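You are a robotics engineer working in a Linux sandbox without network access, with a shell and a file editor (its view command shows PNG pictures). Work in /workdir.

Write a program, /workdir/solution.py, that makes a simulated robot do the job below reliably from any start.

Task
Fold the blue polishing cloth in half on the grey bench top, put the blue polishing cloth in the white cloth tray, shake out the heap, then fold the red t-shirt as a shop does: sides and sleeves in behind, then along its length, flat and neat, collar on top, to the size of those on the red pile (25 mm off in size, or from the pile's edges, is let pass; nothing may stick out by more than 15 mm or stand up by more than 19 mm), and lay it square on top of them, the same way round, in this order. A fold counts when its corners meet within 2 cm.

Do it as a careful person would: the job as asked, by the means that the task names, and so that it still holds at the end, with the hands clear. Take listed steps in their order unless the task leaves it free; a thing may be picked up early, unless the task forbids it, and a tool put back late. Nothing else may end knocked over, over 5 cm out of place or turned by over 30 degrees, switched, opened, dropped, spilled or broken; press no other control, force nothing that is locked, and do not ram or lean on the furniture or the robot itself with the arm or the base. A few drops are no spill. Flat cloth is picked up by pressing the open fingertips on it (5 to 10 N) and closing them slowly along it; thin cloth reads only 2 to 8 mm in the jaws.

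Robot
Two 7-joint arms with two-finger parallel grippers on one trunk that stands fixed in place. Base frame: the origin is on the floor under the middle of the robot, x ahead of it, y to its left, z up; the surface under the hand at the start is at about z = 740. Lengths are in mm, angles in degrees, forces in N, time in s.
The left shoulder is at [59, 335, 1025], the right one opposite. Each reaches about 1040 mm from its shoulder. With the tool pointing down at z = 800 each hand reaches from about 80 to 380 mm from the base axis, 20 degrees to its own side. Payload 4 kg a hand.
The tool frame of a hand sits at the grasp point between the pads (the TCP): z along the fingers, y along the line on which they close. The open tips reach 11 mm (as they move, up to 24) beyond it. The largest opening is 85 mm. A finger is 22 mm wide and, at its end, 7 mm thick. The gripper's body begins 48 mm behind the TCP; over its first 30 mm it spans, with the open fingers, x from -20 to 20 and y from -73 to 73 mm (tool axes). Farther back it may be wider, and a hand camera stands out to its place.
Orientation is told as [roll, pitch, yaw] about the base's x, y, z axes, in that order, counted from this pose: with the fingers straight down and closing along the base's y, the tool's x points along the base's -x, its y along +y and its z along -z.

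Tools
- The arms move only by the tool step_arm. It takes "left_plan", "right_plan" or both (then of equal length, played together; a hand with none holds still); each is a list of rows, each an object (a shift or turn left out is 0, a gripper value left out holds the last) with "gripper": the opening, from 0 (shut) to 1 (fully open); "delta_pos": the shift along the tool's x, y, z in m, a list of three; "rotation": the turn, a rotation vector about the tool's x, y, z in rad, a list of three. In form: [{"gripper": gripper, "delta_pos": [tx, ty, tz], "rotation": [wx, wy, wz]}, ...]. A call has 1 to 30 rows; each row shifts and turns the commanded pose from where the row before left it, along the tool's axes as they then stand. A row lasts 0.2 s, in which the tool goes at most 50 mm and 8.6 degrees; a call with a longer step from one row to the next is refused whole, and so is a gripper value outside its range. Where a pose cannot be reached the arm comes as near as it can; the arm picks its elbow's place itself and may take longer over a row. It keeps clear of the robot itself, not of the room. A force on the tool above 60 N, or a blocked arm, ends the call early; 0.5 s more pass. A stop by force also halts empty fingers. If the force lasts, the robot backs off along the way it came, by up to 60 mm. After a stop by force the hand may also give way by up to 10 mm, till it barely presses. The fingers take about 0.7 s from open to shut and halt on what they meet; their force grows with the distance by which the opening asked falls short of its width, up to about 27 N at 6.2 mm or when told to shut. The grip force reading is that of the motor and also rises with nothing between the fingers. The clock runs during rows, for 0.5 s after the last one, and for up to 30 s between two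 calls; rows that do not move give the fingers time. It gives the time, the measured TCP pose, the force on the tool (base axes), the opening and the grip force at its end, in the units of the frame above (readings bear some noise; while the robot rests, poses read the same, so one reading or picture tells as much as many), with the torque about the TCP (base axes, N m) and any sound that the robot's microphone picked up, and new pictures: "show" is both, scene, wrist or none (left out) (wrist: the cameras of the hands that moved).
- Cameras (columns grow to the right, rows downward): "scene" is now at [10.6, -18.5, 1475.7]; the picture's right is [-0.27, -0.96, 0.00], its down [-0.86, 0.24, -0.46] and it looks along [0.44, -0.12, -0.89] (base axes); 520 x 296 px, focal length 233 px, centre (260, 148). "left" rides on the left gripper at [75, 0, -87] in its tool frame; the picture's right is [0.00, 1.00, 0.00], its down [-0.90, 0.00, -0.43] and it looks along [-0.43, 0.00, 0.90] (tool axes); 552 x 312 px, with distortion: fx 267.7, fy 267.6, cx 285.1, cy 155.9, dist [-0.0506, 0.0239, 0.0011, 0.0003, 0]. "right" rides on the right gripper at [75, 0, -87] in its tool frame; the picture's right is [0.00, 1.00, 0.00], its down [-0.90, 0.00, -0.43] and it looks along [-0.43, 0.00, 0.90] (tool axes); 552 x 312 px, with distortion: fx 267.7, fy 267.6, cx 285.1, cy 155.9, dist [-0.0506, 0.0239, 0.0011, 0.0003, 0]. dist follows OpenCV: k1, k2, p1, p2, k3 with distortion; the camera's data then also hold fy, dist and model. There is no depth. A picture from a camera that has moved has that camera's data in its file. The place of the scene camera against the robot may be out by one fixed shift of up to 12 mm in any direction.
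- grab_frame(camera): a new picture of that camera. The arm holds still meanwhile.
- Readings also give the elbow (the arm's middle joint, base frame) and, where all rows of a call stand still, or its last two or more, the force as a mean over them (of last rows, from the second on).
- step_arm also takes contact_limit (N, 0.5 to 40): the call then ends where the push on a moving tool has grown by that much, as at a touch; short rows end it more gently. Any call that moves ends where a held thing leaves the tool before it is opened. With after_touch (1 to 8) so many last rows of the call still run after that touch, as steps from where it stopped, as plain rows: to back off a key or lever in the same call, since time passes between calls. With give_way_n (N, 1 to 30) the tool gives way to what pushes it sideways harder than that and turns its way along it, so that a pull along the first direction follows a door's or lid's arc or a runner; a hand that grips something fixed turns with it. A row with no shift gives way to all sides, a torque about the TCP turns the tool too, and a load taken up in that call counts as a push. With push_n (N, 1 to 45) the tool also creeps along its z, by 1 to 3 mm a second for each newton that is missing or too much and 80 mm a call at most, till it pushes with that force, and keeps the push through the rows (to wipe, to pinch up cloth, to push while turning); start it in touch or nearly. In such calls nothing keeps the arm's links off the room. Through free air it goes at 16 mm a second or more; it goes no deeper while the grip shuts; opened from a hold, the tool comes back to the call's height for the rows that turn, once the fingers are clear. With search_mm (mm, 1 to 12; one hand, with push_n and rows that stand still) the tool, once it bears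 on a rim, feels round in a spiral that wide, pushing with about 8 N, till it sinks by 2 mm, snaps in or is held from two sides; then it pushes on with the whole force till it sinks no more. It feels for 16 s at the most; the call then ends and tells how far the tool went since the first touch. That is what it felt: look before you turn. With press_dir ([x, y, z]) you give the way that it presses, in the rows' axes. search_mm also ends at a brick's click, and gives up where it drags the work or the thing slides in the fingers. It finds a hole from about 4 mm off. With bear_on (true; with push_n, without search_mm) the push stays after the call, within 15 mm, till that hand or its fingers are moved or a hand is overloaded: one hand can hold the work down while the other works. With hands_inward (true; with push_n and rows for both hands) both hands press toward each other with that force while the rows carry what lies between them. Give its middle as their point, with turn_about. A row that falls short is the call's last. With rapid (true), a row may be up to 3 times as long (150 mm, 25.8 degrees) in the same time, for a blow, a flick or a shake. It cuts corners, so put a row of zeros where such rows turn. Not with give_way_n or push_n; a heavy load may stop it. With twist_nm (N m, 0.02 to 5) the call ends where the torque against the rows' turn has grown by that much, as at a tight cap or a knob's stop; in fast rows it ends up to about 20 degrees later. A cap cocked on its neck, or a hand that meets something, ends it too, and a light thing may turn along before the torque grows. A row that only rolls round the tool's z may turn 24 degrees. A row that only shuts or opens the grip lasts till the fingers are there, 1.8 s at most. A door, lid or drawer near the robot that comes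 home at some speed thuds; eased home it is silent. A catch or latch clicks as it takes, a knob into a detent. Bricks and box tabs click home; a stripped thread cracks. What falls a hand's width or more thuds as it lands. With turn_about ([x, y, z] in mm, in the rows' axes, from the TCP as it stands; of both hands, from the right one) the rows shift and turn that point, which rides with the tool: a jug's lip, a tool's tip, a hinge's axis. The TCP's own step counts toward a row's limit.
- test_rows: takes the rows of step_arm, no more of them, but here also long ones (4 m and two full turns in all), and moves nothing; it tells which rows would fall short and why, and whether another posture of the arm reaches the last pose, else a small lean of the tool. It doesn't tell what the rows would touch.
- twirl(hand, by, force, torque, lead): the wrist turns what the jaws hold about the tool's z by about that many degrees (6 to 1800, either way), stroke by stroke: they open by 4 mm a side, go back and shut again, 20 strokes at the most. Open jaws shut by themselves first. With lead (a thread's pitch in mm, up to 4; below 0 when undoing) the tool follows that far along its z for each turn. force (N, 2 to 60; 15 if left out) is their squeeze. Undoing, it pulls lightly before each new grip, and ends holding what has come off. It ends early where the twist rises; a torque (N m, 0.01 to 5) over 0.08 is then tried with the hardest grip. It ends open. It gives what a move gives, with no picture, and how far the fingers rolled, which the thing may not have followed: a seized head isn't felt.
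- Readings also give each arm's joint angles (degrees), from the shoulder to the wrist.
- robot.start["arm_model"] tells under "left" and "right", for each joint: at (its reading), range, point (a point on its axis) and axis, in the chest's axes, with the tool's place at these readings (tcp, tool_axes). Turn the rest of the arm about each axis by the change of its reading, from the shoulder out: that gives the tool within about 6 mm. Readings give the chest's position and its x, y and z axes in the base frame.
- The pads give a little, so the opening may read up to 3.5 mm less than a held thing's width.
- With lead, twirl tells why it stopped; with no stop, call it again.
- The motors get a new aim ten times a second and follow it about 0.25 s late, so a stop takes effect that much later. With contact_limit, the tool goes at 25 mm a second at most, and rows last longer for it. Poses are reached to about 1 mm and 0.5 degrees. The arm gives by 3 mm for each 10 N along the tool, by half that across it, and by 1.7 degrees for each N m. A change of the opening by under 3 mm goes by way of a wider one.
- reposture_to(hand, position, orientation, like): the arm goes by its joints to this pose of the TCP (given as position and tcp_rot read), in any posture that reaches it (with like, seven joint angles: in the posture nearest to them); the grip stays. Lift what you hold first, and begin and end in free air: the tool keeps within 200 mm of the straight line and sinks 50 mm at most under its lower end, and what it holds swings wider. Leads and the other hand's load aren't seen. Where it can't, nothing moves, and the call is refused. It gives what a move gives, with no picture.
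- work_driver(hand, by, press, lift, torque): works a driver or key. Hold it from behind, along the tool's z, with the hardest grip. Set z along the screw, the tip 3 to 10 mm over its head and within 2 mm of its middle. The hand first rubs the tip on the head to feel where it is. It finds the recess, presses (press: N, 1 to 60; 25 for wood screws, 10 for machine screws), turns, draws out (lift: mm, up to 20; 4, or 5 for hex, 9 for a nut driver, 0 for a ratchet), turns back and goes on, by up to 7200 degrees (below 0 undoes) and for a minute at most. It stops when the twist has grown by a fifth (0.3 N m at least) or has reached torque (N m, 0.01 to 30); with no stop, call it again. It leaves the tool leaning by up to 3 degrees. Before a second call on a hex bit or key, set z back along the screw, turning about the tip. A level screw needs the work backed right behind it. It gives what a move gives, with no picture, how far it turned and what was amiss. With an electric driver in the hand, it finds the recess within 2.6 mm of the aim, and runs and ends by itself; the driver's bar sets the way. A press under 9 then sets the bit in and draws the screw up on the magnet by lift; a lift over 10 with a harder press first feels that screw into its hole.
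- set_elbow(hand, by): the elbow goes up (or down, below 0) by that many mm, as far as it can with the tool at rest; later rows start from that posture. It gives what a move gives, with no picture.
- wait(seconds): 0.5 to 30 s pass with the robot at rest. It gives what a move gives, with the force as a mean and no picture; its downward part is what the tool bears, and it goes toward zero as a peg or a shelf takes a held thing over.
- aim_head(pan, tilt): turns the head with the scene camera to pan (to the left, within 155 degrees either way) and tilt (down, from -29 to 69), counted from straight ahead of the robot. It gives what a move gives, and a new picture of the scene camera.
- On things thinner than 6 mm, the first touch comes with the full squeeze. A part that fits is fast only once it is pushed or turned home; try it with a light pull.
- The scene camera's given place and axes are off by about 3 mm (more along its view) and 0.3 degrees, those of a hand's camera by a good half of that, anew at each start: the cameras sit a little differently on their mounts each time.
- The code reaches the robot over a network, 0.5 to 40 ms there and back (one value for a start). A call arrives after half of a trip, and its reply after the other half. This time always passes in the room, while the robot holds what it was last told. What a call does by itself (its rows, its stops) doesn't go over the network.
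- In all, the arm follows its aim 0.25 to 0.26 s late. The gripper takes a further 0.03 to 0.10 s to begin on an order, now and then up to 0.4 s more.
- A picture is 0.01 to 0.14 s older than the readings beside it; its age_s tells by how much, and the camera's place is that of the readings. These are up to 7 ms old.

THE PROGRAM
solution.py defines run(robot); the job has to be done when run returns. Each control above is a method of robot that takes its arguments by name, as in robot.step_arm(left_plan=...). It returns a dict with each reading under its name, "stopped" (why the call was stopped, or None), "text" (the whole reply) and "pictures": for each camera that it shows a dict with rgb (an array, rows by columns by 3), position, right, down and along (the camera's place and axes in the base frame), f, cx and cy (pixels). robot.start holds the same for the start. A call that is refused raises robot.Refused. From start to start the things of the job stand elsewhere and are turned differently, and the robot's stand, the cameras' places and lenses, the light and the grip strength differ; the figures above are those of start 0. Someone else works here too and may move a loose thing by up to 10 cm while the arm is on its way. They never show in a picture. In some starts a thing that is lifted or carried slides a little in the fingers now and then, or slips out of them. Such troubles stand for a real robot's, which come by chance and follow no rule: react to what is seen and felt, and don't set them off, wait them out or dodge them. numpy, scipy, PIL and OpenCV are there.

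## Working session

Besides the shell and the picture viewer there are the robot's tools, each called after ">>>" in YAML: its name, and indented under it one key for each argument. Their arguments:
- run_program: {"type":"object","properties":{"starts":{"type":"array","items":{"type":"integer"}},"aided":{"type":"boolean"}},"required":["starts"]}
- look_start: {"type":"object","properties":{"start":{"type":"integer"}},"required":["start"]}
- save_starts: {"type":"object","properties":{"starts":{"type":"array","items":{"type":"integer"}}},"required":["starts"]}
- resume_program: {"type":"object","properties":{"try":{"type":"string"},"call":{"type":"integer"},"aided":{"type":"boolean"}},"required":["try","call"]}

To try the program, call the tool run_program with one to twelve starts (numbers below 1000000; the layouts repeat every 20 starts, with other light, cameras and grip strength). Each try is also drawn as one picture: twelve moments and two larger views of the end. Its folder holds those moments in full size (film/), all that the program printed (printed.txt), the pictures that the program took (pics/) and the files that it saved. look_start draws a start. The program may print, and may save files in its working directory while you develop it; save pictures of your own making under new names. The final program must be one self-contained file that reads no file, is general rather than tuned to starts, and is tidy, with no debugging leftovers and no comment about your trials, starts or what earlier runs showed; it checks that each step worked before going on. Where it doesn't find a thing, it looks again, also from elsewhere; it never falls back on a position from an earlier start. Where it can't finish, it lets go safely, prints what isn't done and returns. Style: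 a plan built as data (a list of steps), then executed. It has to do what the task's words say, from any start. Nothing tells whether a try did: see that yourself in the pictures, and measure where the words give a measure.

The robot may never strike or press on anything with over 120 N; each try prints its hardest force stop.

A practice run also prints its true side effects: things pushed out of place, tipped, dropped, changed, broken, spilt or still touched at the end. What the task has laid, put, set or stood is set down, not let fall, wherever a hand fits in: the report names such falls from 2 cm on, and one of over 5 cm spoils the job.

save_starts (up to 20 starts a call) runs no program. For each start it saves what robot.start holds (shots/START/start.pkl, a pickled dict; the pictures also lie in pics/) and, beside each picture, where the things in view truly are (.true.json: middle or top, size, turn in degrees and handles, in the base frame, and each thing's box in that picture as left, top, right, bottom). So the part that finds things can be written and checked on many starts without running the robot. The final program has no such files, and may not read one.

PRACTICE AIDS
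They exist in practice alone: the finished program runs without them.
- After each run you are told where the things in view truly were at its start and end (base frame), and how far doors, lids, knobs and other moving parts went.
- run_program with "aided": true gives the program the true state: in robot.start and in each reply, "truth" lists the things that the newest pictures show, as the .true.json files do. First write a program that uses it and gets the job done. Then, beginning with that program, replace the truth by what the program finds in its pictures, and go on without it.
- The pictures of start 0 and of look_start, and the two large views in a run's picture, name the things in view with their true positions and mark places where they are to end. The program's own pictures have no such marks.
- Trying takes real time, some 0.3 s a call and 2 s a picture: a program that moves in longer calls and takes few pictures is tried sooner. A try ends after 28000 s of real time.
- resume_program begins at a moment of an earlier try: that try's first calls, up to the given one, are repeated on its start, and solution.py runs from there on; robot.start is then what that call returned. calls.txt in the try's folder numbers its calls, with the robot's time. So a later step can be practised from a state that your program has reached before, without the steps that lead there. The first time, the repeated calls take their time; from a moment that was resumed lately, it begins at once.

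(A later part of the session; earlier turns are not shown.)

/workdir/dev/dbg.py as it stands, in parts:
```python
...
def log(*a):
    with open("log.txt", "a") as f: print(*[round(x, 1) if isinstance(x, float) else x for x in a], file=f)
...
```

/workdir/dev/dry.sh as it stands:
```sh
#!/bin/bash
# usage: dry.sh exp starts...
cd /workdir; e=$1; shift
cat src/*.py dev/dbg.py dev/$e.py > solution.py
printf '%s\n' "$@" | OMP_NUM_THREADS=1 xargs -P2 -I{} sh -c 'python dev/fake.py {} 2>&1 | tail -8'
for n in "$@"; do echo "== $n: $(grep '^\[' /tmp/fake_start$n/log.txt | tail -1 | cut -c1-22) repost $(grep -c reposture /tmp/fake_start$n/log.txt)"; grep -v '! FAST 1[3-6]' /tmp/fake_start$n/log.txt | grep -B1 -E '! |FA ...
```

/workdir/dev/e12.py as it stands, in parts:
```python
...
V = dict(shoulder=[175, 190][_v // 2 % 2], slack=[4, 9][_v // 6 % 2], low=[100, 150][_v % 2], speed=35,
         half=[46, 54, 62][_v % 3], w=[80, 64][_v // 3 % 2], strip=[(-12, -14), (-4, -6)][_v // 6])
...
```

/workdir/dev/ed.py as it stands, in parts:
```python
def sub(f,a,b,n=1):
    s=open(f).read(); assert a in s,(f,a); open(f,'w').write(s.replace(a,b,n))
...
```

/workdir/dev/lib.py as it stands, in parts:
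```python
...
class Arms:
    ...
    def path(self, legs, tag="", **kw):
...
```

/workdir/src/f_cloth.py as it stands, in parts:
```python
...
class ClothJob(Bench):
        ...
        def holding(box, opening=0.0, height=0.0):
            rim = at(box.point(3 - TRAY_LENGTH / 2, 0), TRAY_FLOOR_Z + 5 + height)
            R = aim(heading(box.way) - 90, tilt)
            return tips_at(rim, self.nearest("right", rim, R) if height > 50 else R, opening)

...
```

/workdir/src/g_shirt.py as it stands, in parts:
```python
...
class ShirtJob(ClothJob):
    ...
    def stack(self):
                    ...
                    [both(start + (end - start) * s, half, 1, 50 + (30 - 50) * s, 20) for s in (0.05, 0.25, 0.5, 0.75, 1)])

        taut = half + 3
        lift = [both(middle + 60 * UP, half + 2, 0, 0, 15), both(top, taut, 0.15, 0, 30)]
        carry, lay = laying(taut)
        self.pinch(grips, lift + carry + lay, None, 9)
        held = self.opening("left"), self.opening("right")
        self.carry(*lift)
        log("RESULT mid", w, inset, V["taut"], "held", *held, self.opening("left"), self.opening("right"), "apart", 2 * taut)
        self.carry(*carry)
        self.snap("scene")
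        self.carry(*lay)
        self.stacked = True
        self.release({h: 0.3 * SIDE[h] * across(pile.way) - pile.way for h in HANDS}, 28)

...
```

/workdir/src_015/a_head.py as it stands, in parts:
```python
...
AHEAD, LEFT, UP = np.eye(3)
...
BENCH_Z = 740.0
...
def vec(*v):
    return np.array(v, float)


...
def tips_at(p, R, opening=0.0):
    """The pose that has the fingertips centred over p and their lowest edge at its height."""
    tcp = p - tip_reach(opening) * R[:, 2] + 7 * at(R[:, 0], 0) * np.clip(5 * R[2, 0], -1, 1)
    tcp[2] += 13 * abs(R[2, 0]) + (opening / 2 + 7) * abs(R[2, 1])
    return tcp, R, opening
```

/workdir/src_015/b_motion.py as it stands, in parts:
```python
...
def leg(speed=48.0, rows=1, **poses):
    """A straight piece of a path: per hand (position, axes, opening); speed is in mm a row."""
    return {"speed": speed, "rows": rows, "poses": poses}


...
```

```bash
cd /workdir && cat src/c_vision.py src/d_skills.py
```

```text
# ---------------------------------------------------------------- seeing

CELL = 2.0
GRID = np.stack(np.meshgrid(np.arange(BENCH_NEAR - 60, BENCH_FAR + 40, CELL),
                            np.arange(BENCH_RIGHT, BENCH_LEFT + 40, CELL), [0.0], indexing="ij"), -1)[:, :, 0]
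ON_BENCH = (GRID[..., 0] > BENCH_NEAR) & (GRID[..., 0] < BENCH_FAR) & (GRID[..., 1] < BENCH_LEFT)


def disc(radius):
    size = 2 * int(radius / CELL) + 1
    return cv2.getStructuringElement(cv2.MORPH_ELLIPSE, (size, size))


def opened(mask, radius):
    return cv2.morphologyEx(mask.astype(np.uint8), cv2.MORPH_OPEN, disc(radius)) > 0


def closed(mask, radius):
    return cv2.morphologyEx(mask.astype(np.uint8), cv2.MORPH_CLOSE, disc(radius)) > 0


def sample(field, points):
    """The values of a map of the bench at these points."""
    index = (np.asarray(points)[..., :2] - GRID[0, 0, :2]) / CELL
    return ndimage.map_coordinates(field, np.moveaxis(index, -1, 0), output=float, order=1, mode="nearest")


class Picture:
    """A camera picture with its colours told against the bench's grey and the robot masked out."""

    def __init__(self, data, arms, camera):
        self.position = vec(*data["position"])
        self.axes = np.array([data["right"], data["down"], data["along"]], float)
        self.focal = vec(data["f"], data.get("fy") or data["f"])
        self.centre = vec(data["cx"], data["cy"])
        self.dist = np.zeros(5) if data.get("dist") is None else vec(*data["dist"])
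        self.trust = 1.0 if camera in HANDS else 0.1
        rgb = np.asarray(data["rgb"], np.float32)
        self.clear = self.unhidden(rgb.shape[:2], arms, camera)
        pixels = self.project(GRID[::5, ::5] + BENCH_Z * UP)
        colours = self.warp(rgb, pixels)[(self.warp(self.clear, pixels) > 0) & ON_BENCH[::5, ::5]]
        r, g, b = colours.T
        greys = colours[(g > 50) & (r > 0.87 * g) & (r < 1.5 * g) & (b > 0.65 * g)]
        self.colour = rgb / (np.median(greys, 0) if len(greys) > 10 else np.float32([128, 128, 118]))

    def project(self, points):
        local = (points - self.position) @ self.axes.T
        x, y = np.moveaxis(local[..., :2] / np.maximum(local[..., 2:], 1.0), -1, 0)
        k1, k2, p1, p2, k3 = self.dist
        r2 = np.minimum(x * x + y * y, 3.0)
        k = 1 + r2 * (k1 + r2 * (k2 + r2 * k3)) + 2 * p1 * np.clip(y, -2, 2) + 2 * p2 * np.clip(x, -2, 2)
        pixels = np.stack([x * k + p2 * r2, y * k + p1 * r2], -1) * self.focal + self.centre
        return np.clip(pixels, -9999, 9999).astype(np.float32)

    @staticmethod
    def warp(image, pixels):
        return cv2.remap(image, pixels, None, cv2.INTER_LINEAR)

    def unhidden(self, size, arms, camera):
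        """Per pixel 0 where the robot may be in the way, rising to 1 away from it and from the border."""
        free = np.pad(np.ones((size[0] - 2, size[1] - 2), np.uint8), 1)
        for h in HANDS:
            half = min(WIDE, arms.opening(h)) / 2
            for side in (1, -1):
                finger = [(x * across_x, side * y, z) for across_x in (1, -1) for x, y, z in (
                    (13, half - 3, tip_reach(2 * half) + 2), (13, half + 10, tip_reach(2 * half) + 2),
                    (15, half - 3, -30), (20, half + 34, -32), (24, 76, -75), (24, half - 3, -75))]
                points = arms.position(h) + np.array(finger) @ arms.axes(h).T
                if ((points - self.position) @ self.axes[2]).min() > 5:
                    hull = cv2.convexHull(self.project(points).astype(np.int32))
                    cv2.fillConvexPoly(free, hull, 0)
                    cv2.polylines(free, [hull], True, 0, 2 if h == camera else 8)
            for p, radius in zip(arms.chain[h].spheres(arms.joints(h)), Chain.RADII[:10 if h == camera else None]):
                depth = (p - self.position) @ self.axes[2]
                if depth > max(radius, 0.4 * norm(p - self.position)):
                    reach = self.focal[0] * (radius + 22) * norm(p - self.position) / depth ** 2
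                    cv2.circle(free, self.project(p).astype(int).tolist(), int(reach), 0, -1)
        return np.minimum(cv2.distanceTransform(free, cv2.DIST_L2, 3) / 8, 1) ** 2


class TopView:
    """Pictures joined into one map of the level at height z; the sharpest view of a place counts most."""

    def __init__(self, pictures, z):
        self.z = z
        points = GRID + z * UP
        total, weight = np.full(GRID.shape, 1e-14), np.full(GRID.shape[:2], 1e-14)
        for picture in pictures:
            pixels = picture.project(points)
            sharpness = picture.focal[0] * (picture.position[2] - z) / ((points - picture.position) ** 2).sum(-1)
            w = picture.trust * picture.warp(picture.clear, pixels) * sharpness ** 6
            total += w[..., None] * picture.warp(picture.colour, pixels)
            weight += w
        self.seen = weight > 1e-12
        self.colour = total / weight[..., None]
        r, g, b = np.moveaxis(self.colour, -1, 0)
        self.red = (r - g - np.maximum(0, g - b)) / (r + g + 0.1) > 0.15
        self.blue = (b - r) / (b + r + 0.1) > 0.17
        self.light = self.colour.min(-1)

    def patches(self, mask, least_area):
        """The connected parts of a mask, largest first."""
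        labels, _ = ndimage.label(opened(mask, 2))
        sizes = np.bincount(labels.ravel())[1:] * CELL ** 2
        return [Patch(labels == i + 1, self.z) for i in np.argsort(-sizes) if sizes[i] >= least_area]


class Patch:
    """A connected region of a top view, with its holes filled."""

    def __init__(self, mask, z):
        self.solid = mask
        self.mask = ndimage.binary_fill_holes(mask)
        self.cells = GRID[self.mask] + z * UP
        self.centre = self.cells.mean(0)
        self.area = len(self.cells) * CELL ** 2
        contour = max(cv2.findContours(self.mask.astype(np.uint8), cv2.RETR_EXTERNAL, cv2.CHAIN_APPROX_NONE)[0], key=len)
        self.edge = GRID[contour[:, 0, 1], contour[:, 0, 0]] + z * UP

    def corners(self, tolerance):
        """The corners of the convex hull, in order round it."""
        hull = cv2.approxPolyDP(cv2.convexHull(self.edge[:, :2].astype(np.float32)), tolerance, True)
        return [at(p, self.centre[2]) for p in hull[:, 0]]

    def farthest_from(self, p):
        return self.edge[np.argmax(np.linalg.norm((self.edge - p)[:, :2], axis=1))]

    def farthest_along(self, way):
        return self.edge[np.argmax(self.edge @ way)]

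    def inside(self, tip, depth):
        """The point that far in from a tip of the outline."""
        near = self.cells[np.linalg.norm(self.cells - tip, axis=1) < 50]
        return tip + depth * flat(near.mean(0) - tip)

    def crossing(self, p, way):
        """Where a line from the inner point p along way leaves the patch."""
        points = at(p) + np.arange(900)[:, None] * way
        steps = np.argmax(sample(self.mask, points) < 0.5)
        if steps == 0:
            raise Failed("the cloth does not lie as it should")
        return points[steps]

    def box(self, way=AHEAD):
        """The rectangle along which most of the outline runs, its length taken on the axis nearest to way."""
        centre, _, angle = cv2.minAreaRect(self.edge[:, :2].astype(np.float32))
        way = toward(heading(way) + wrap(angle - heading(way), 90))
        first = Box(at(centre, self.centre[2]), way, np.ptp(self.edge @ way), np.ptp(self.edge @ across(way)))
        fit = optimize.least_squares(lambda v: first.changed(*v).outside(self.edge), np.zeros(5),
                                     loss="soft_l1", f_scale=2.0)
        return first.changed(*fit.x).changed(0, 0, 0, CELL, CELL)


class Box:
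    """A level rectangle: its length runs along way, its width across it."""

    def __init__(self, centre, way, length, width):
        self.centre, self.way, self.length, self.width = centre, way, length, width

    def changed(self, x, y, angle, longer, wider):
        return Box(self.centre + vec(x, y, 0), toward(heading(self.way) + angle), self.length + longer, self.width + wider)

    def point(self, along, left):
        return self.centre + along * self.way + left * across(self.way)

    def local(self, points):
        return (points - self.centre) @ np.c_[self.way, across(self.way)]

    def extents(self, points):
        """The least and the greatest of the points' places along and across the rectangle."""
        return np.array([self.local(points).min(0), self.local(points).max(0)])

    def outside(self, points):
        """How far points lie beyond the rectangle; below 0 inside it."""
        return (np.abs(self.local(points)) - vec(self.length, self.width) / 2).max(-1)


# The upper outline of the t-shirt: mm from its middle line, and mm below the collar's corners.
YOKE = np.array([[0, 23], [25, 21], [48, 13], [68, 0], [86, 12], [140, 31], [210, 58], [360, 150]], float)


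def yoke_drop(side):
    return np.interp(np.abs(side), *YOKE.T)


def find_neck(patch, angles, reach=150.0):
    """Where the outline is most like a neck between two shoulders: its mean error in mm, and a frame
    with its centre between the collar's corners and its way pointing out of the neck."""
    depth = CELL * (ndimage.distance_transform_edt(patch.mask) - ndimage.distance_transform_edt(~patch.mask))
    side = np.r_[np.arange(-reach, reach + 1, 10), np.arange(-75, 76, 10)]
    drop = yoke_drop(side)

    def errors(x, y, angle):
        c, s = np.cos(np.radians(angle)), np.sin(np.radians(angle))
        return sample(depth, np.stack([x - drop * c - side * s, y - drop * s + side * c], -1))

    fits = []
    for angle in angles:
        centres = patch.edge[::2] + YOKE[0, 1] * toward(angle)
        error = np.abs(errors(centres[:, :1], centres[:, 1:2], angle)).mean(1)
        error[sample(depth, centres - 90 * toward(angle)) < 30] = np.inf
        fits.append((error.min(), *centres[error.argmin(), :2], angle))
    fits = [optimize.least_squares(lambda v: errors(*v), fit[1:], loss="soft_l1", f_scale=2.0) for fit in sorted(fits)[:4]]
    best = min(fits, key=lambda fit: fit.cost)
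    return np.abs(best.fun).mean(), Box(at(best.x), toward(best.x[2]), 0.0, 0.0)


# ---------------------------------------------------------------- handling

CAMERA_PLACE = vec(75, 0, -87)
CAMERA_AIM = 15.0
Grip = namedtuple("Grip", "p R opening slide", defaults=(0.0,))


class Hands(Arms):
    """Looking, and taking up, laying and letting go of cloth."""

    def snap(self, *cameras):
        return [Picture(self.call("grab_frame", camera=c)["pictures"][c], self, c) for c in cameras]

    def view_pose(self, h, p, distance, azimuth=None, slant=0.0):
        """The pose that has p in the middle of what the hand's camera sees past the fingers."""
        point = CAMERA_PLACE + distance * (turn(LEFT, -CAMERA_AIM) @ UP)
        R = self.reaching(h, p, azimuth, CAMERA_AIM + slant, point)
        return p - R @ point, R, WIDE

    def look(self, **poses):
        self.begin([leg(**poses)], self.HALVES[:1])
        return self.snap(*poses)

    def gripping(self, h, p, closing, tilt=0.0):
        """Tool axes at p whose fingers close along a given level line."""
        out = heading(p - self.chain[h].shoulder)
        return self.reaching(h, p, out + wrap(heading(closing) + 90 - out, 180), tilt)

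    def edge_grip(self, h, edge, inward, depth, opening, roll):
        """One finger stays depth inside an edge of the cloth while the other sweeps the edge up to it."""
        R = self.giving(h, edge, aim(heading(inward) + 90), inward, roll)
        sweep = opening / 2 * np.cos(np.radians(roll)) * inward
        return Grip(edge + depth * inward - sweep, R, opening, sweep)

    def leaning(self, h, points):
        """The tilt that keeps a hand's wrist from under the other arm when they work at these points."""
        line = np.linspace(self.chain[OTHER[h]].shoulder, points[OTHER[h]], 20)
        return float(np.interp(np.linalg.norm((line - points[h])[:, :2], axis=1).min(), (80, 300), (48, 0)))

    def holding(self, h, p, tilt, azimuth=None, yaw=None):
        """The pose with shut fingertips at p, leaning along azimuth and turned as if it had leant along yaw."""
        azimuth = heading(p - self.chain[h].shoulder) if azimuth is None else azimuth
        return tips_at(p, self.reaching(h, p, azimuth, tilt) @ turn(UP, 0 if yaw is None else azimuth - yaw))

    def stretched(self, centre, offset, tilt, speed=48.0):
        return leg(speed, **{h: self.holding(h, centre + SIDE[h] * offset, tilt) for h in HANDS})

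    def lifting(self, patch, tips, inset, top, tilt):
        """Grips at two tips of a cloth, legs that lift them to either side of top, and how far from it they end."""
        points = {h: at(patch.inside(p, inset)) for h, p in zip(HANDS, sorted(tips, key=lambda p: -p[1]))}
        grips = {h: Grip(p, self.reaching(h, p, None, self.leaning(h, points)), 44) for h, p in points.items()}
        middle, half = (points["left"] + points["right"]) / 2, (points["left"] - points["right"]) / 2
        angle, slack = wrap(heading(half) - 90), min(norm(half), 320)
        legs = [self.stretched(mix(middle, top, s), toward(90 + angle * (1 - s)) * mix(norm(half), slack, s),
                               mix(25, tilt, s)) for s in (0.25, 0.5, 0.75, 1.0)]
        return grips, legs, slack

    def rolled(self, h, p, R, way, lean):
        """The axes R rolled till the fingers point toward way by lean, or as far as the arm can."""
        def cost(axes):
            return abs(np.degrees(np.arctan2(axes[:, 2] @ way, -axes[2, 2])) - lean) + self.awkwardness(h, p, axes)

        return min((turn(across(way), -angle) @ R for angle in range(-30, 100, 3)), key=cost)

    def giving(self, h, p, R, way, lean):
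        """The axes R rolled toward way by lean. Where that does not reach p, the roll gives before the tilt."""
        def axes(v):
            return turn(across(way), -v[0]) @ R @ turn(LEFT, v[1])

        def cost(v):
            return np.hypot(0.3 * (v[0] - lean), v[1]) + self.awkwardness(h, p, axes(v))

        first = vec(lean, 0)
        return axes(first if cost(first) == 0 else optimize.minimize(
            cost, first, method="Nelder-Mead", tol=0.3, options={"initial_simplex": first + 20 * np.eye(3, 2)}).x)

    def laying(self, grips, places, way, length, drag, spare=25.0):
        """Legs that lift cloth till it hangs and lay it, moving along way, with the grips ending at places."""
        held = {h: g.p + g.slide for h, g in grips.items()}
        yaw = turn(UP, heading(places["left"] - places["right"]) - heading(held["left"] - held["right"]))
        top = places["left"][2] + length + spare
        start = {h: p - (length + drag) * way + (length + 4) * UP for h, p in places.items()}

        def poses(points, lean, height=None):
            return {h: tips_at(at(p, height or p[2]), self.rolled(h, p, yaw @ grips[h].R, -way, lean))
                    for h, p in points.items()}

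        return [leg(30, **{h: tips_at(at(p, top), grips[h].R) for h, p in held.items()}),
                leg(30, **poses(start, 20, top)), leg(10, 3, **poses(start, 20)),
                leg(20, **poses(places, 45, places["left"][2] + 4))]

    def approach(self, grips):
        above = {h: g.p + 80 * UP - 60 * g.R[:, 2] for h, g in grips.items()}
        return [leg(**{h: tips_at(p, self.nearest(h, p, grips[h].R), WIDE) for h, p in above.items()}),
                leg(35, **{h: tips_at(g.p + 14 * UP, g.R, g.opening) for h, g in grips.items()}),
                leg(7, **{h: tips_at(g.p, g.R, g.opening) for h, g in grips.items()})]

    def press(self, hands, force):
        for _ in range(6):
            lack = {h: force - self.force(h)[2] for h in hands}
            if max(map(abs, lack.values())) < 2:
                break
            self.move(leg(**{h: self.shifted(h, -np.clip(0.6 * lack[h], -6, 4) * UP) for h in hands}))

    def stroke(self, grips, first, last):
        """Slides the fingertips along the bench, from one share of their grips' opening to another."""
        def place(g, share, rub=0.0):
            return tips_at(rub * flat(g.R[:, 0]) - share * g.slide, g.R, share * g.opening)[0]

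        shares = np.linspace(first, last, int(max(g.opening for g in grips.values()) / 5) + 1)[1:]
        rows = [leg(**{h: self.shifted(h, place(g, s, 0.55 * (-1) ** i) - place(g, first), s * g.opening)
                       for h, g in grips.items()}) for i, s in enumerate(shares)]
        self.move(*rows, rows[-1])

    def pinch(self, grips, then, unmoved=None, force=7.0):
        """Presses the open fingertips on cloth and shuts them along it. The legs in then are to follow."""
        legs = self.approach(grips)
        self.begin(legs + then)
        if unmoved and not unmoved(self.snap(*grips), [g.p for g in grips.values()]):
            raise Failed("the cloth is no longer where it was seen")
        self.move(*legs[1:])
        self.press(grips, force)
        self.stroke(grips, 1, 0)
        self.expect_held(grips)

    def expect_held(self, hands):
        for h in hands:
            if not self.holds(h):
                raise Failed(f"the {h} hand holds nothing")

    def carry(self, *legs, **options):
        self.move(*legs, **options)
        self.expect_held(legs[0]["poses"])

    @staticmethod
    def shaking(poses):
        """Rapid legs that flick the hands up and down from the wrist."""
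        up = {}
        for h, (p, R, opening) in poses.items():
            raised = turn(across(R[:, 2]), -21) @ R
            up[h] = (p + Chain.TOOL * (raised - R)[:, 2], raised, opening)
        return [leg(75, **up), leg(75, **poses), leg(**poses)] * 2

    def release(self, ways, opening=30.0):
        """Opens the hands and draws each off the cloth along its way."""
        poses = {h: (self.tips(h), self.pose[h][1]) for h in ways}

        def away(distance, height):
            return {h: tips_at(p + distance * ways[h] + height * UP, R, opening) for h, (p, R) in poses.items()}

        clear = {h: (p + 25 * ways[h] + 160 * UP, R) for h, (p, R) in poses.items()}
        self.go(leg(rows=2, **away(0, 0.5)), leg(10, **away(22, 8)), leg(25, **away(30, 55)),
                leg(**{h: tips_at(p, self.nearest(h, p, R), opening) for h, (p, R) in clear.items()}))

    def let_go(self):
        """Sets down whatever is held and takes the hands clear."""
        for _ in range(3):
            full = [h for h in HANDS if self.holds(h) and self.tips(h)[2] > BENCH_Z + 70]
            places = {h: np.clip(self.tips(h), (380, -250, 0), (720, 400, BENCH_Z + 60)) for h in full}
            if not full or not self.go(leg(**{h: self.holding(h, p, 10) for h, p in places.items()})):
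                break
        self.go(leg(rows=3, **{h: self.shifted(h, UP, 50.0) for h in HANDS}))
        self.go(leg(**{h: self.shifted(h, max(1, BENCH_Z + 200 - self.pose[h][0][2]) * UP) for h in HANDS}))
```

```bash
cd /workdir && cat src/e_job.py src/f_cloth.py; cat dev/fake.py dev/pv.py dev/sum.sh dev/ed.py dev/tv.py
```

```text
# ---------------------------------------------------------------- the job

TRAY_LENGTH, TRAY_WIDTH, TRAY_FLOOR_Z, TRAY_RIM_Z = 320.0, 200.0, 744.0, 765.0
PILE_Z = 784.0
WORK_Y = 75.0


def still_there(patch, colour, tolerance=9.0):
    """A check on fresh pictures that the outline of a patch has not moved."""
    def check(pictures, points):
        view = TopView(pictures, patch.centre[2])
        near = view.seen & np.any([np.linalg.norm((GRID - p)[..., :2], axis=-1) < 110 for p in points], 0)
        return not opened(near & (getattr(view, colour) ^ patch.solid), tolerance).any()
    return check


def fit_rim(view, floor):
    """The tray's rectangle, moved from that of its floor onto the bright line of its rim."""
    ridge = np.clip(view.light - ndimage.grey_opening(view.light, 7), 0, 0.25) * ndimage.binary_erosion(view.seen)
    ridge = ndimage.gaussian_filter(ridge, 1)
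    s, a, b = np.linspace(-0.9, 0.9, 30)[:, None], TRAY_LENGTH / 2 - 1, TRAY_WIDTH / 2 - 1
    shifts = np.array(list(itertools.product(range(-24, 25, 2), range(-24, 25, 2), [0])))
    fits = []
    for angle in range(-8, 9):
        box = Box(floor.centre, turn(UP, angle) @ floor.way, TRAY_LENGTH, TRAY_WIDTH)
        rim = np.vstack([box.point(*p) for p in ((a * s, b), (a * s, -b), (a, b * s), (-a, b * s))])
        score = sample(ridge, rim + shifts[:, None]).sum(1)
        fits.append((score.max(), box.changed(*shifts[score.argmax(), :2], 0, 0, 0)))
    return max(fits, key=lambda fit: fit[0])[1]


class Bench(Hands):
    """Finds the things on the bench."""

    def __init__(self, robot):
        super().__init__(robot)
        self.pile = self.pile_extents = self.tray = self.tray_home = self.cloth = self.shirt = self.view = None

    def watching(self, h):
        return self.view_pose(h, vec(540, WORK_Y + 175 * SIDE[h], BENCH_Z), 590, -80 * SIDE[h], 22)

    def overview(self):
        return self.look(**{h: self.watching(h) for h in HANDS}) + self.snap("scene")

    def close_up(self, h, p, distance, azimuth=None):
        other = OTHER[h]
        self.begin([leg(**{h: self.view_pose(h, p, distance, azimuth), other: self.watching(other)})], self.HALVES[:1])
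        return self.snap(h)

    def search(self, what, finder, pictures=None):
        """What finder makes of the pictures; if nothing, it looks again from other places."""
        looks = [self.overview,
                 lambda: self.close_up("right", vec(600, -520, BENCH_Z), 620, 0) + self.snap("left", "scene"),
                 lambda: self.close_up("left", vec(620, 200, BENCH_Z), 620, 0) + self.snap("right", "scene")]
        for look in ([lambda: pictures] if pictures else []) + looks:
            found = finder(look())
            if found is not None:
                return found
        raise Failed(f"the {what} is not to be seen")

    def see_pile(self, z):
        """The outline of the top of the pile, taken to be at that height, and the cells of its print."""
        def finder(pictures):
            view = TopView(pictures, z)
            found = [(p, GRID[p.mask & (view.light > 1.1)]) for p in view.patches(closed(view.red, 8), 45000)
                     if (norm(p.centre - self.pile.centre) < 160 if self.pile else p.area < 130000)]
            return max(found, key=lambda f: len(f[1]), default=None)

        centre = self.pile.centre if self.pile else self.search("pile", finder)[0].centre
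        for _ in range(2):
            patch, printed = self.search("pile", finder, self.close_up("right", centre + 15 * AHEAD, 560, 0))
            if norm((patch.centre - centre)[:2]) < 35:
                break
            centre = patch.centre
        return patch, printed

    def find_pile(self):
        patch, printed = self.see_pile(PILE_Z)
        self.pile = patch.box(flat(patch.centre - printed.mean(0)) if len(printed) else AHEAD)
        self.pile_extents = self.pile.extents(patch.edge)

    def find_tray(self, pictures=None):
        def finder(pictures):
            view = TopView(pictures, TRAY_FLOOR_Z)
            found = []
            for level, load in itertools.product(np.arange(1.1, 1.6, 0.07), (False, view.blue)):
                for patch in view.patches(closed((view.light > level) | load, 6) & ON_BENCH, 9000)[:3]:
                    hull = np.zeros(patch.mask.shape, np.uint8)
                    cv2.fillConvexPoly(hull, cv2.convexHull(cv2.findNonZero(patch.mask.astype(np.uint8))), 1)
                    whole = Patch(hull > 0, TRAY_FLOOR_Z)
                    box = whole.box(LEFT)
                    if box.length < box.width:
                        box = Box(box.centre, across(box.way), box.width, box.length)
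                    found.append((abs(box.length - TRAY_LENGTH + 16) + abs(box.width - TRAY_WIDTH + 16)
                                  + 4 * np.abs(box.outside(whole.edge)).mean(), box))
            error, box = min(found, key=lambda f: f[0], default=(np.inf, None))
            return fit_rim(TopView(pictures, TRAY_RIM_Z), box) if error < 65 else None

        self.tray = self.search("tray", finder, pictures)
        return self.tray

    def find_cloth(self, pictures=None, z=BENCH_Z + 2):
        def finder(pictures):
            view = TopView(pictures, z)
            return next(iter(view.patches(view.blue & ON_BENCH, 6000)), None)

        return self.search("blue cloth", finder, pictures)

    def find_shirt(self, pictures=None, z=BENCH_Z + 4):
        def finder(pictures):
            self.view = TopView(pictures, z)
            shadow = self.pile.changed(20, -40, 0, 90, 130)
            return next(iter(self.view.patches(self.view.red & (shadow.outside(GRID) > 0), 12000)), None)

        return self.search("red t-shirt", finder, pictures)

    def find_things(self):
        self.call("aim_head", pan=-5, tilt=50)
        self.find_pile()
        pictures = self.overview()
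        self.find_tray(pictures)
        self.cloth = self.find_cloth(pictures)


CLOTH_SIZE = 250.0
FOLD_PLACE = vec(725, 170, BENCH_Z)
OPEN_PLACE = vec(745, 150, BENCH_Z)
TRAY_ROUTE = [Box(vec(x, y, TRAY_FLOOR_Z), LEFT, TRAY_LENGTH, TRAY_WIDTH)
              for x, y in ((490, 220), (760, 200), (820, 100), (875, -100), (875, -570))]


def middle_line(cloth):
    """The left and right ends of the cloth's middle line if the near or the far half lies open, else None."""
    way, found = cloth.box().way, []
    for end in (1, -1):
        corners = np.array([at(cloth.farthest_along(end * way + side * across(way))) for side in (1, -1)])
        inward = end * across(unit(corners[0] - corners[1]))
        half = Box(corners.mean(0) + 100 * inward, inward, 200, norm(corners[0] - corners[1]))
        rim = cloth.edge[half.local(cloth.edge)[:, 0] < 35]
        if -22 < half.width - CLOTH_SIZE < 12 and np.abs(half.outside(rim)).max() < 17:
            found.append(corners + CLOTH_SIZE / 2 * inward)
    return np.mean(found, 0) if found and cloth.area > 0.7 * CLOTH_SIZE ** 2 else None


def lies_halved(cloth):
    """Whether the outline is that of the cloth folded along the robot's y, corner on corner."""
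    box = cloth.box()
    edge = box.local(cloth.edge)
    return (abs(box.length - CLOTH_SIZE / 2) < 11 and abs(box.width - CLOTH_SIZE) < 12
            and np.ptp(edge[edge[:, 0] > 25, 1]) < CLOTH_SIZE + 10 and np.abs(box.outside(cloth.edge)).max() < 12)


class ClothJob(Bench):
    """The polishing cloth and its tray."""

    def __init__(self, robot):
        super().__init__(robot)
        self.scoop_depths = itertools.cycle((19, 22, 17, 25))

    def inspect_cloth(self, p):
        self.cloth = self.find_cloth(self.close_up("left", p, 450, 0))
        if norm((self.cloth.centre - p)[:2]) > 35:
            self.cloth = self.find_cloth(self.close_up("left", self.cloth.centre, 480, 0))
        return self.cloth

    def halve(self, cloth, ends):
        """Lifts the cloth by its middle line, so that the halves hang together, and lays it down like that."""
        line, half = unit(ends[0] - ends[1]), norm(ends[0] - ends[1]) / 2 - 20
        points = {h: ends.mean(0) + SIDE[h] * half * line - 0.7 * across(line) for h in HANDS}
        grips = {h: Grip(p, self.reaching(h, p, heading(line)), 33) for h, p in points.items()}
        places = {h: FOLD_PLACE + 12 * AHEAD + SIDE[h] * half * LEFT for h in HANDS}
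        legs = self.laying(grips, places, -AHEAD, CLOTH_SIZE / 2 - 18, 25)
        self.pinch(grips, legs, still_there(cloth, "blue"), 8)
        self.carry(*legs)
        self.release({h: -0.5 * AHEAD for h in HANDS}, 24)

    def lay_by_edge(self, cloth, tips):
        """Hangs the cloth from the ends of an edge and lays it down again. Returns where they end."""
        grips, legs, half = self.lifting(cloth, tips, 26, OPEN_PLACE + 290 * UP, 50)
        way = np.sign((cloth.centre - tips[0]) @ across(grips["left"].p - grips["right"].p)) * AHEAD
        legs += [self.stretched(OPEN_PLACE + along * way + height * UP, half * LEFT, tilt, 25)
                 for along, height, tilt in ((-145, 285, 50), (-145, 240, 50), (110, 7, 30))]
        self.pinch(grips, legs)
        self.carry(*legs)
        ends = [self.tips(h) for h in HANDS]
        self.release({h: 0.6 * SIDE[h] * LEFT + 0.6 * way for h in HANDS}, 44)
        return ends

    def lay_by_tip(self, cloth, tip):
        """Hangs the cloth from a tip, shakes it and lays it down again. Returns where that tip ends."""
        p, end = at(cloth.inside(tip, 18)), OPEN_PLACE + vec(40, -150, 8)
        R = self.gripping("left", p, p - tip)
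        legs = [leg(left=tips_at(p + 200 * UP, R)), leg(left=self.holding("left", end + vec(0, 400, 400), 55))]
        shake, lay = self.shaking(legs[-1]["poses"]), leg(30, left=self.holding("left", end, 30))
        self.pinch({"left": Grip(p, R, 44)}, legs + shake + [lay])
        self.carry(*legs)
        self.carry(*shake, rapid=True)
        self.carry(lay)
        self.release({"left": -LEFT}, 44)
        return [end]

    def open_cloth(self, cloth, ends, gained):
        """Hangs a rumpled cloth from what is most like a true edge, or from a tip if that has not helped."""
        tips = cloth.corners(9)
        ways = [flat(b - a) for a, b in zip(tips[-1:] + tips, tips)]
        flaws = vec(*(40 * abs(a @ b) + 500 * (abs(self.tray.outside(cloth.inside(p, 18))) < 32)
                      for p, a, b in zip(tips, ways, ways[1:] + ways)))
        stale = vec(*(any(norm(p - end) < 70 for end in ends) for p in tips))
        costs = flaws + stale * (40 if len(ends) == 2 else -20)
        cost, i = min((costs[i] + costs[i - 1] + 1.5 * abs(norm(tips[i] - tips[i - 1]) - CLOTH_SIZE), i)
                      for i in range(len(tips)))
        if cost < 110 and (len(ends) == 1 or gained or cloth.area > 0.68 * CLOTH_SIZE ** 2):
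            return self.lay_by_edge(cloth, (tips[i], tips[i - 1]))
        out = np.linalg.norm(tips - cloth.centre, axis=1)
        return self.lay_by_tip(cloth, tips[np.argmax(out - flaws / 2 - 100 * stale)])

    def fold_cloth(self):
        """Folds the cloth; if it is rumpled or out of reach, it is first hung and laid open."""
        cloth = before = self.inspect_cloth(self.cloth.centre)
        ends = []
        for _ in range(16):
            check_time()
            if lies_halved(cloth):
                return
            line = middle_line(cloth)
            log("RESULT cloth", line is not None, cloth.area / 625)
            if line is not None and 560 < line[:, 0].max() < 800:
                self.halve(cloth, line)
                ends = []
            else:
                ends = self.open_cloth(cloth, ends, cloth.area > before.area + 3000)
            before, cloth = cloth, self.inspect_cloth(OPEN_PLACE + 10 * AHEAD if ends else FOLD_PLACE + 60 * AHEAD)
        raise Failed("the blue cloth does not come to lie folded")

    def stowed(self):
        return self.tray.outside(self.cloth.edge).max() < -5 and lies_halved(self.cloth)

    def check_stowed(self):
        pictures = self.close_up("left", self.tray.centre, 420, 0)
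        self.find_tray(pictures)
        self.cloth = self.find_cloth(pictures, TRAY_FLOOR_Z + 3)
        log("RESULT stowed", lies_halved(self.cloth), self.tray.outside(self.cloth.edge).max())
        if not self.stowed():
            raise Failed("the blue cloth does not lie folded in the tray")

    def stow_cloth(self):
        """Scoops up the cloth's fold and draws the cloth over the rim into the tray."""
        tray, cloth = self.tray, self.inspect_cloth(self.cloth.centre)
        if self.stowed():
            return
        box = cloth.box()
        half, depth = box.width / 2 - 28, next(self.scoop_depths)
        grips = {h: self.edge_grip(h, cloth.crossing(box.point(0, SIDE[h] * half), -box.way), box.way, depth, 44, 33)
                 for h in HANDS}
        inward = -across(tray.way)

        def both(back, height, speed):
            tips = {h: tray.point(SIDE[h] * half, box.length / 2 - 8 - back) + height * UP for h in HANDS}
            return leg(speed, **{h: tips_at(p, self.giving(h, p, aim(heading(tray.way)), inward, 30)) for h, p in tips.items()})

        legs = [leg(15, **{h: tips_at(g.p + g.slide + 45 * UP - 35 * box.way, g.R) for h, g in grips.items()}),
                both(150, 60, 30), both(45, 45, 25), both(0, 5, 15)]
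        self.pinch(grips, legs, still_there(cloth, "blue"), 4)
        log("RESULT edge", self.opening("left"), self.opening("right"))
        self.carry(*legs)
        self.release({h: -0.5 * inward for h in HANDS}, 16)

    def tray_is_at(self, place):
        seen = self.tray
        for _ in range(2):
            before, seen = seen, self.find_tray(self.close_up("right", seen.centre, 400))
            if norm(seen.centre - before.centre) < 40:
                break
        return norm(seen.centre - place.centre) < 22 and abs(wrap(heading(seen.way) - heading(place.way))) < 8

    def slide_tray(self, route, tilt):
        """Takes the tray by the rim at its right end and slides it along what is left of the route."""
        def holding(box, opening=0.0, height=0.0):
            rim = at(box.point(3 - TRAY_LENGTH / 2, 0), TRAY_FLOOR_Z + 5 + height)
            R = aim(heading(box.way) - 90, tilt)
            return tips_at(rim, self.nearest("right", rim, R) if height > 50 else R, opening)

        for _ in range(3):
            there, tray = self.tray_is_at(route[-1]), self.tray
            self.tray_home = self.tray_home or tray
            if there:
                return
            legs = [leg(right=holding(tray, 32, 130), left=self.watching("left")),
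                    leg(30, right=holding(tray, 32, 25)), leg(12, right=holding(tray, 32))]
            first = np.argmin([norm(box.centre - tray.centre) for box in route])
            slide = [leg(35, right=holding(box)) for box in route[first:]]
            self.begin(legs + slide)
            self.move(*legs[1:], leg(rows=3, right=holding(tray)))
            self.expect_held(["right"])
            self.carry(*slide)
            self.release({"right": 0 * UP}, 26)
            self.tray = route[-1]
        raise Failed("the tray does not come to its place")

    def fetch_tray(self):
        self.slide_tray(TRAY_ROUTE[:1], 14)

    def park_tray(self):
        self.slide_tray(TRAY_ROUTE[1:], 40)

    def unpark_tray(self):
        self.slide_tray(TRAY_ROUTE[::-1], 40)

    def return_tray(self):
        self.slide_tray([self.tray_home], 14)
"""Kinematic stand-in for the robot with flat drawn pictures, for dry runs."""
import pickle, json, numpy as np, cv2, traceback
from scipy.spatial.transform import Rotation as Rot
_h=[(225,0),(228,390),(280,365),(360,495),(210,587),(140,614),(86,633),(68,645),(48,632),(25,624)]
T=np.array([(-225,0)]+_h+[(-x,y) for x,y in _h[:0:-1]],float)
def rect(c,a,l,w):
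    u=np.array([np.cos(np.radians(a)),np.sin(np.radians(a))]); v=np.array([-u[1],u[0]])
    return np.array([c[:2]+u*l/2*i+v*w/2*j for i,j in((1,1),(1,-1),(-1,-1),(-1,1))])
def place(P,a,b,A,B,side):
    u=(b-a)/np.linalg.norm(b-a); U=(B-A)/np.linalg.norm(B-A)
    v=np.array([-u[1],u[0]]); v*=np.sign((T.mean(0)-a)@v); W=np.array([-U[1],U[0]]); W*=np.sign(W@side)
    return (A+B)/2+np.outer((P-(a+b)/2)@u,U)+np.outer((P-(a+b)/2)@v,W)
PR=rect(np.array([0,400.]),0,130,90)
class Fake:
    class Refused(Exception): pass
    def __init__(self, S, n=0):
        self.S=S; self.n=n
        self.start=pickle.load(open(f'/workdir/shots/{n}/start.pkl','rb'))
        self.c={h:S.Chain(self.start,h) for h in S.HANDS}
        self.q={h:self.c[h].q0.copy() for h in S.HANDS}
        self.cmd={h:self.c[h].forward(self.q[h])[:2] for h in S.HANDS}
        self.o={h:85.0 for h in S.HANDS}; self.t=0; self.pics=self.start['pictures']
        tr=[t for t in json.load(open(f'/workdir/shots/{n}/pics/000_scene.true.json'))['things'] if 'tray' in t['name'] and 'centre' in t][0]
        pc,pa=[((441,-568),-12),((487,-525),12),((434,-590),-13),((441,-611),3),((514,-534),-12),((456,-587),-5),((500,-600),10),((491,-575),18),((460,-609),8),((474,-542),-22),((405,-578),0),((483,-555),-12)][n%12]; pc=np.array(pc,float)
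        self.P=dict(tray=rect(np.array(tr['centre']),tr['yaw'],304,184),pile=rect(pc,pa,330,280),pp=rect(pc-90*S.toward(pa)[:2],pa,80,120),
            blue=np.array([(594,419),(589,169),(842,162),(846,412)],float),shirt=np.array([(370,-60),(600,-120),(500,-250),(380,-280)],float))
        self.throws=0
    def released(self,hands):
        S=self.S; names=[f.name for f in traceback.extract_stack()]
        tip={h:(self.cmd[h][0]+24*self.cmd[h][1][:,2])[:2] for h in S.HANDS}; L,R=tip['left'],tip['right']; X=np.array([1.,0])
        a=S.heading(L-R)-90
        if 'let_go' in names: return
        if 'halve' in names or 'stow_cloth' in names: self.P['blue']=rect((L+R)/2+50*S.toward(a)[:2],a,125,250)
        elif 'slide_tray' in names:
            y=self.cmd['right'][1][:2,1]; y=y*np.sign(y[1]); self.P['tray']=rect(R+157*y,S.heading(y),304,184)
            if 'fetch_tray' not in names: self.P['blue']=rect(R+157*y,S.heading(y),250,125)
        elif 'draw_out' in names: self.P['shirt']=L+np.array([(0,-15),(260,300),(330,670),(80,400)]); self.P.pop('print',0)
        elif 'throw' in names:
            s=1 if self.n%2 else -1; self.throws+=1; self.up=(self.n//2+self.throws)%2
            P=np.array([(228,390)]+_h[2:]+[(-x,y) for x,y in _h[:0:-1]]+[(-225,0)],float)
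            args=(T[0],T[4],*((L,R) if s>0 else (R,L)),X); k=np.array([-1,1]); m=(L+R)*(1,0)
            f=lambda Q:place(Q,*args) if place(P,*args)[:,0].mean()>L[0] else place(Q,*args)*k+m
            self.P['shirt']=f(P); self.first=True
            if self.up: self.P['print']=f(PR)
        elif 'spread' in names:
            if not self.first: self.up=1
            self.first=False; self.o0=(L+R)/2+(0,575); self.Q=T.copy()
            self.P['shirt']=self.o0+T*(1,-1); self.P.pop('print',0)
            if self.up: self.P['print']=self.o0+PR*(1,-1)
        elif 'fold_side' in names:
            s=np.sign(L[0]-self.o0[0]); self.Q[:,0]=s*np.minimum(s*self.Q[:,0],140); self.P['shirt']=self.o0+self.Q*(1,-1)
        elif 'stack' in names: self.P.pop('shirt',0); self.P.pop('print',0)
        elif hasattr(S,'fake_released'): S.fake_released(self,names,L,R)
    def reply(self,text=''):
        r=dict(self.start); r['text']=text or 't:'; r['t']=round(self.t,1); r['pictures']={}
        for h in self.S.HANDS:
            p,R,_,_=self.c[h].forward(self.q[h])
            r[h+'_position']=p.round(1).tolist(); r[h+'_tcp_rot']=Rot.from_matrix(R@self.S.FINGERS_DOWN).as_euler('xyz',degrees=True).tolist()
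            r[h+'_joint angles']=np.degrees(self.q[h]).tolist(); r[h+'_opening']=round(max(3.0,self.o[h]),1)
            d=self.S.tips_at(self.S.at(p),R,self.o[h])[0][2]-p[2]
            r[h+'_wrist_force']=[0,0,max(0,(d+3)*1.4)]
        return r
    def step_arm(self,left_plan=None,right_plan=None,rapid=False,**k):
        text=[]; plans={h:p for h,p in (('left',left_plan),('right',right_plan)) if p}
        n=max(map(len,plans.values())); worst={h:0 for h in plans}; gap=1e9; fast=0
        for i in range(n):
            opening=[h for h in plans if self.o[h]==0 and plans[h][i]['gripper']>0]
            if opening: self.released(opening)
            for h,plan in plans.items():
                row=plan[i]; p,R=self.cmd[h]
                assert np.linalg.norm(row['delta_pos'])<=0.05*(3 if rapid else 1)+1e-9 and np.degrees(np.linalg.norm(row['rotation']))<=8.6*(3 if rapid else 1)
                self.cmd[h]=(p+R@np.array(row['delta_pos'])*1000,R@Rot.from_rotvec(row['rotation']).as_matrix())
                q=self.q[h]; self.q[h],m=self.c[h].follow(self.q[h],*self.cmd[h],10); worst[h]=max(worst[h],m); self.o[h]=row['gripper']*85
                fast=max(fast,np.degrees(np.abs(q-self.q[h]).max()))
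            a,b=(self.c[h].spheres(self.q[h]) for h in self.S.HANDS); Rr=self.S.Chain.RADII
            gap=min(gap,(np.linalg.norm(a[:,None]-b,axis=-1)-Rr[:,None]-Rr).min())
        text=[f'MISS {h} {m:.0f}' for h,m in worst.items() if m>3]+([f'GAP {gap:.0f}'] if gap<25 else [])+([f'FAST {fast:.0f}'] if fast>13 else [])
        self.t+=n*.2+.5
        return self.reply('\n'.join(text))
    def reposture_to(self,hand,position,orientation,like):
        self.t+=np.abs(np.degrees(self.q[hand])-like).max()/20
        self.q[hand]=np.radians(like); self.cmd[hand]=self.c[hand].forward(self.q[hand])[:2]
        return self.reply()
    def aim_head(self,**k): return self.reply()
    def grab_frame(self,camera):
        d=dict(self.pics[camera]); d['dist']=None
        if camera!='scene':
            p,R=self.c[camera].forward(self.q[camera])[:2]
            d.update(position=p+R@[75,0,-87],right=R@[0,1,0],down=R@[-.9026,0,-.4305],along=R@[-.4305,0,.9026])
        tex=np.full((1200,1800,3),130,np.uint8)
        for k,c in dict(tray=(220,220,220),pile=(120,45,42),pp=(220,210,190),blue=(70,120,160),shirt=(120,45,42),print=(220,210,190)).items():
            if k in self.P: cv2.fillPoly(tex,[np.round(self.P[k][:,::-1]+(1000,0)).astype(np.int32)],c)
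        K=np.array([[d['f'],0,d['cx']],[0,d['f'],d['cy']],[0,0,1]]); A=np.array([d['right'],d['down'],d['along']])
        H=K@A@np.c_[[0,1,0],[1,0,0],np.array([0,-1000,743])-d['position']]
        d['rgb']=cv2.warpPerspective(tex,H,d['rgb'].shape[1::-1],borderValue=(130,130,130))
        T4=self.P['tray']; rim=np.c_[rect(T4.mean(0),self.S.heading(T4[0]-T4[3]),318,198),[765]*4]; q=(rim-d['position'])@(K@A).T
        if q[:,2].min()>20: cv2.polylines(d['rgb'],[np.round(q[:,:2]/q[:,2:]).astype(np.int32)],True,(120,120,120),5); cv2.polylines(d['rgb'],[np.round(q[:,:2]/q[:,2:]).astype(np.int32)],True,(220,220,220),1)
        return {'pictures':{camera:d},'text':'','stopped':None}
    def wait(self,seconds): self.t+=seconds; return self.reply()
if __name__=='__main__':
    import sys,os,importlib.util,shutil
    n=int(sys.argv[1]); d=f'/tmp/fake_start{n}'; shutil.rmtree(d,ignore_errors=True); os.makedirs(d); os.chdir(d)
    sp=importlib.util.spec_from_file_location('S','/workdir/solution.py'); S=importlib.util.module_from_spec(sp); sp.loader.exec_module(S)
    S.run(Fake(S,n%20))
"""packets: pv.py run starts..."""
import sys,glob,cv2,re,numpy as np
from mont import mont
ims=[]
for n in sys.argv[2:]:
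    d=f'/workdir/runs/{sys.argv[1]}_start{n}' if ':' not in n else '/workdir/runs/%s_start%s'%tuple(n.split(':'))
    sides=sorted(glob.glob(d+'/side*.jpg')); step=''; k=0; mid=''
    for l in open(d+'/log.txt'):
        if l.startswith('STEP'): step=l.split()[1]
        if l.startswith('RESULT mid'): mid=l.split()[-1]
        m=re.match(r'\s+see (v\d+_pile) (\S+) (\S+) (\d+) (\d+)',l)
        if m and step=='stack': P=m
        if m: last=m
        if l.startswith('RESULT packet'):
            c=eval(P[2]); u,v=(538-c[1])/2,(1026-c[0])/2; s=1.7
            M=cv2.getRotationMatrix2D((u,v),-float(P[3]),s); M[:,2]+=(175-u,205-v)
            im=cv2.warpAffine(cv2.imread(f'{d}/{last[1]}.jpg'),M,(350,410),flags=cv2.INTER_CUBIC)
            im=np.clip(im*1.35,0,255).astype(np.uint8)
            cv2.rectangle(im,(int(175-68.5*s),int(205-95*s)),(int(175+68.5*s),int(205+85*s)),(0,255,0),1)
            cv2.putText(im,f'{n} apart {mid} top {l.split()[-1]}',(3,14),0,0.5,(0,255,255),1)
            side=cv2.imread(sides[k]) if k<len(sides) else np.zeros((312,552,3),np.uint8); k+=1
            ims.append(np.vstack([im,np.clip(side[10:200,110:460]*1.35,0,255).astype(np.uint8)]))
mont(ims,'/workdir/pics/m.png',4)
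#!/bin/bash
r=$1; shift
for n in "$@"; do echo -n "== $n: "; sed -n "/STEP ${FROM:-}/,\$p" /workdir/runs/${r}_start$n/log.txt | grep -E 'RESULT|! ' | grep -v 'as much as was asked' | grep -E "${G:-.}" | sed -E 's/RESULT //; s/; the commanded pose.*//; s/ +/ /g; s/([0-9]{2,})\.[0-9]/\1/g; s/, /,/g' | cut -c1-${W:-100} | tr '\n' ';'; echo; done
def sub(f,a,b,n=1):
    s=open(f).read(); assert a in s,(f,a); open(f,'w').write(s.replace(a,b,n))
def between(f,a,b,new):
    s=open(f).read(); i=s.index(a); j=s.index(b,i+1) if b else len(s); open(f,'w').write(s[:i]+new+s[j:])
"""top views with the true corners: tv.py scale cols run:start:view ..."""
import sys,re,cv2,glob,numpy as np
from mont import mont
def truth(d,v):
    last=None
    for l in open(d+'/log.txt'):
        if ' T shirt [' in l: last=l
        if 'see '+v in l: break
    if not last: return []
    m=re.match(r'.*shirt (\S+) neck (\S+)',last); return eval(m[1])+[eval(m[2])]
def px(p): return (538-p[1])/2,(1026-p[0])/2
if __name__=='__main__':
    s=float(sys.argv[1]); ims=[]
    for a in sys.argv[3:]:
        run,n,v=a.split(':'); d=glob.glob(f'/workdir/runs/{run}_start{n}')[0]
        f=sorted(glob.glob(d+'/v*_shirt.jpg'))[int(v)] if v[0]!='v' else glob.glob(f'{d}/{v}_*.jpg')[0]; v=f.split('/')[-1][:-4]
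        im=cv2.resize(cv2.imread(f)[:int(__import__("os").environ.get("H",430)),:460],None,fx=s,fy=s,interpolation=cv2.INTER_CUBIC if s>1 else cv2.INTER_AREA)
        for p,t in zip(truth(d,v),'hHSsN'):
            q=tuple(int(x*s) for x in px(p)); cv2.circle(im,q,2,(0,255,0),-1); cv2.putText(im,t,(q[0]+3,q[1]),0,0.4,(0,255,0),1)
        cv2.putText(im,n+' '+v[:4],(3,im.shape[0]-4),0,0.4,(0,255,255),1); ims.append(im[int(s*int(__import__("os").environ.get("H0",0))):])
    mont(ims,'/workdir/pics/m.png',int(sys.argv[2]))
```

```bash
cd /workdir && python - <<'E'
import sys; sys.path.insert(0,'dev')
from ed import *
sub('src/g_shirt.py','log("RESULT mid", w, inset, V["taut"], "held"','log("RESULT mid", w, "held"')
sub('dev/pv.py',"side[10:200,110:460]","side[:190,:350]")
E
time LINES_MAX=10 dev/dry.sh e12 84 85 86 87
```

```text
== 84: [214 20s t=438.0] clos repost 17
== 85: [211 20s t=423.4] clos repost 16
== 86: [248 23s t=520.1] clos repost 21
[137] spread/carry 30 | l [694,204,1076] j[-31,41,-70,78,42,52,-48] | r [273,221,1076] j[35,16,-38,104,15,18,-149] 
    ! MISS right 9
STEP check 177
   plan cost parts 11.8 35.6 gap 192.0 0 12 shelf (-48, 6) (-217, 9)
[180] close_up/begin 1 | l [502,467,1176] j[-64,56,-103,53,-150,-108,-115] | r [466,-600,1240] j[-55,20,-28,50,2,99,30]
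   plan cost 47.3
== 87: [250 23s t=522.3] clos repost 23
RESULT neck 0.8 -40.6 area 226.2 down
   plan cost parts 65.5 0.3 gap 176.1 49 50 shelf (15, 17) (-238, 0)
[97] pinch/begin 12 | l [789,231,893] j[9,59,6,38,-6,71,2]
   plan cost 65.8
STEP check 178
   plan cost parts 11.8 35.6 gap 164.1 0 12 shelf (-45, 6) (-228, 9)
[181] close_up/begin 1 | l [502,467,1176] j[-64,56,-103,53,-150,-108,-115] | r [457,-575,1240] j[-58,17,-33,55,2,97,28]
   plan cost 47.4
real	0m45.453s
user	1m27.543s
sys	0m1.829s
```

```bash
cd /workdir && python - <<'E'
import sys; sys.path.insert(0,'dev')
from ed import *
sub('src/g_shirt.py','legs = [leg(left=tips_at(p + 200 * UP, R)),\n                leg(left=self.holding("left", vec(600','legs = [leg(left=tips_at(vec(min(p[0], 700), p[1], BENCH_Z + 200), R)),\n                leg(left=self.holding("left", vec(600')
E
time LINES_MAX=8 dev/dry.sh e12 87 88 89 90 91 92 93 94 95
```

```text
== 87: [249 24s t=520.8] clos repost 23
STEP check 177
   plan cost parts 11.8 35.6 gap 164.1 0 12 shelf (-45, 6) (-228, 9)
[180] close_up/begin 1 | l [502,467,1176] j[-64,56,-103,53,-150,-108,-115] | r [457,-575,1240] j[-58,17,-33,55,2,97,28]
   plan cost 47.4
== 88: [218 21s t=445.6] clos repost 19
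STEP check 147
   plan cost parts 11.8 35.9 gap 185.3 0 12 shelf (-51, 6) (-263, 10)
[150] close_up/begin 1 | l [502,467,1176] j[-64,56,-103,53,-151,-108,-115] | r [426,-609,1240] j[-67,18,-37,55,3,98,33]
   plan cost 47.6
== 89: [205 21s t=391.7] clos repost 10
== 90: [247 23s t=515.5] clos repost 20
[134] spread/carry 30 | l [687,180,1055] j[-27,41,-67,78,43,52,-51] | r [276,197,1055] j[31,16,-40,109,13,14,-146] 
    ! MISS right 4
   see v163_pile [407,-578,784] 0.0 308 262
   plan cost parts 15.9 30.9 gap 67.4 13 45 shelf (-31, 8) (-25, 4)
[166] pinch/begin 1 | l [539,84,886] j[1,77,-84,46,-128,-110,127] | r [385,82,889] j[32,46,-56,101,-107,-69,-118]
   plan cost 46.9
STEP check 174
   plan cost parts 11.8 34.6 gap 176.9 0 12 shelf (-69, 6) (-40, 7)
== 91: [244 22s t=508.1] clos repost 21
== 92: [214 19s t=442.0] clos repost 17
== 93: [217 20s t=436.8] clos repost 19
== 94: [246 22s t=506.8] clos repost 19
[136] spread/carry 30 | l [687,180,1055] j[-27,41,-67,78,44,52,-51] | r [276,197,1055] j[31,16,-40,109,13,14,-146] 
    ! MISS right 4
== 95: [246 21s t=511.1] clos repost 21
   see v164_pile [442,-611,784] 3.0 308 261
   plan cost parts 16.6 35.3 gap 86.9 13 45 shelf (-31, 8) (-145, 4)
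[167] pinch/begin 1 | l [551,82,889] j[2,76,-84,44,-126,-110,128] | r [369,80,889] j[34,45,-56,102,73,69,-120]
   plan cost 51.9
STEP check 175
   plan cost parts 11.8 36.0 gap 174.5 0 12 shelf (-60, 6) (-232, 6)
[178] close_up/begin 1 | l [502,467,1176] j[-64,56,-103,53,-150,-108,-115] | r [407,-611,1240] j[-31,12,23,59,-17,100,49]
   plan cost 47.7
real	1m49.910s
user	3m15.548s
sys	0m4.018s
```

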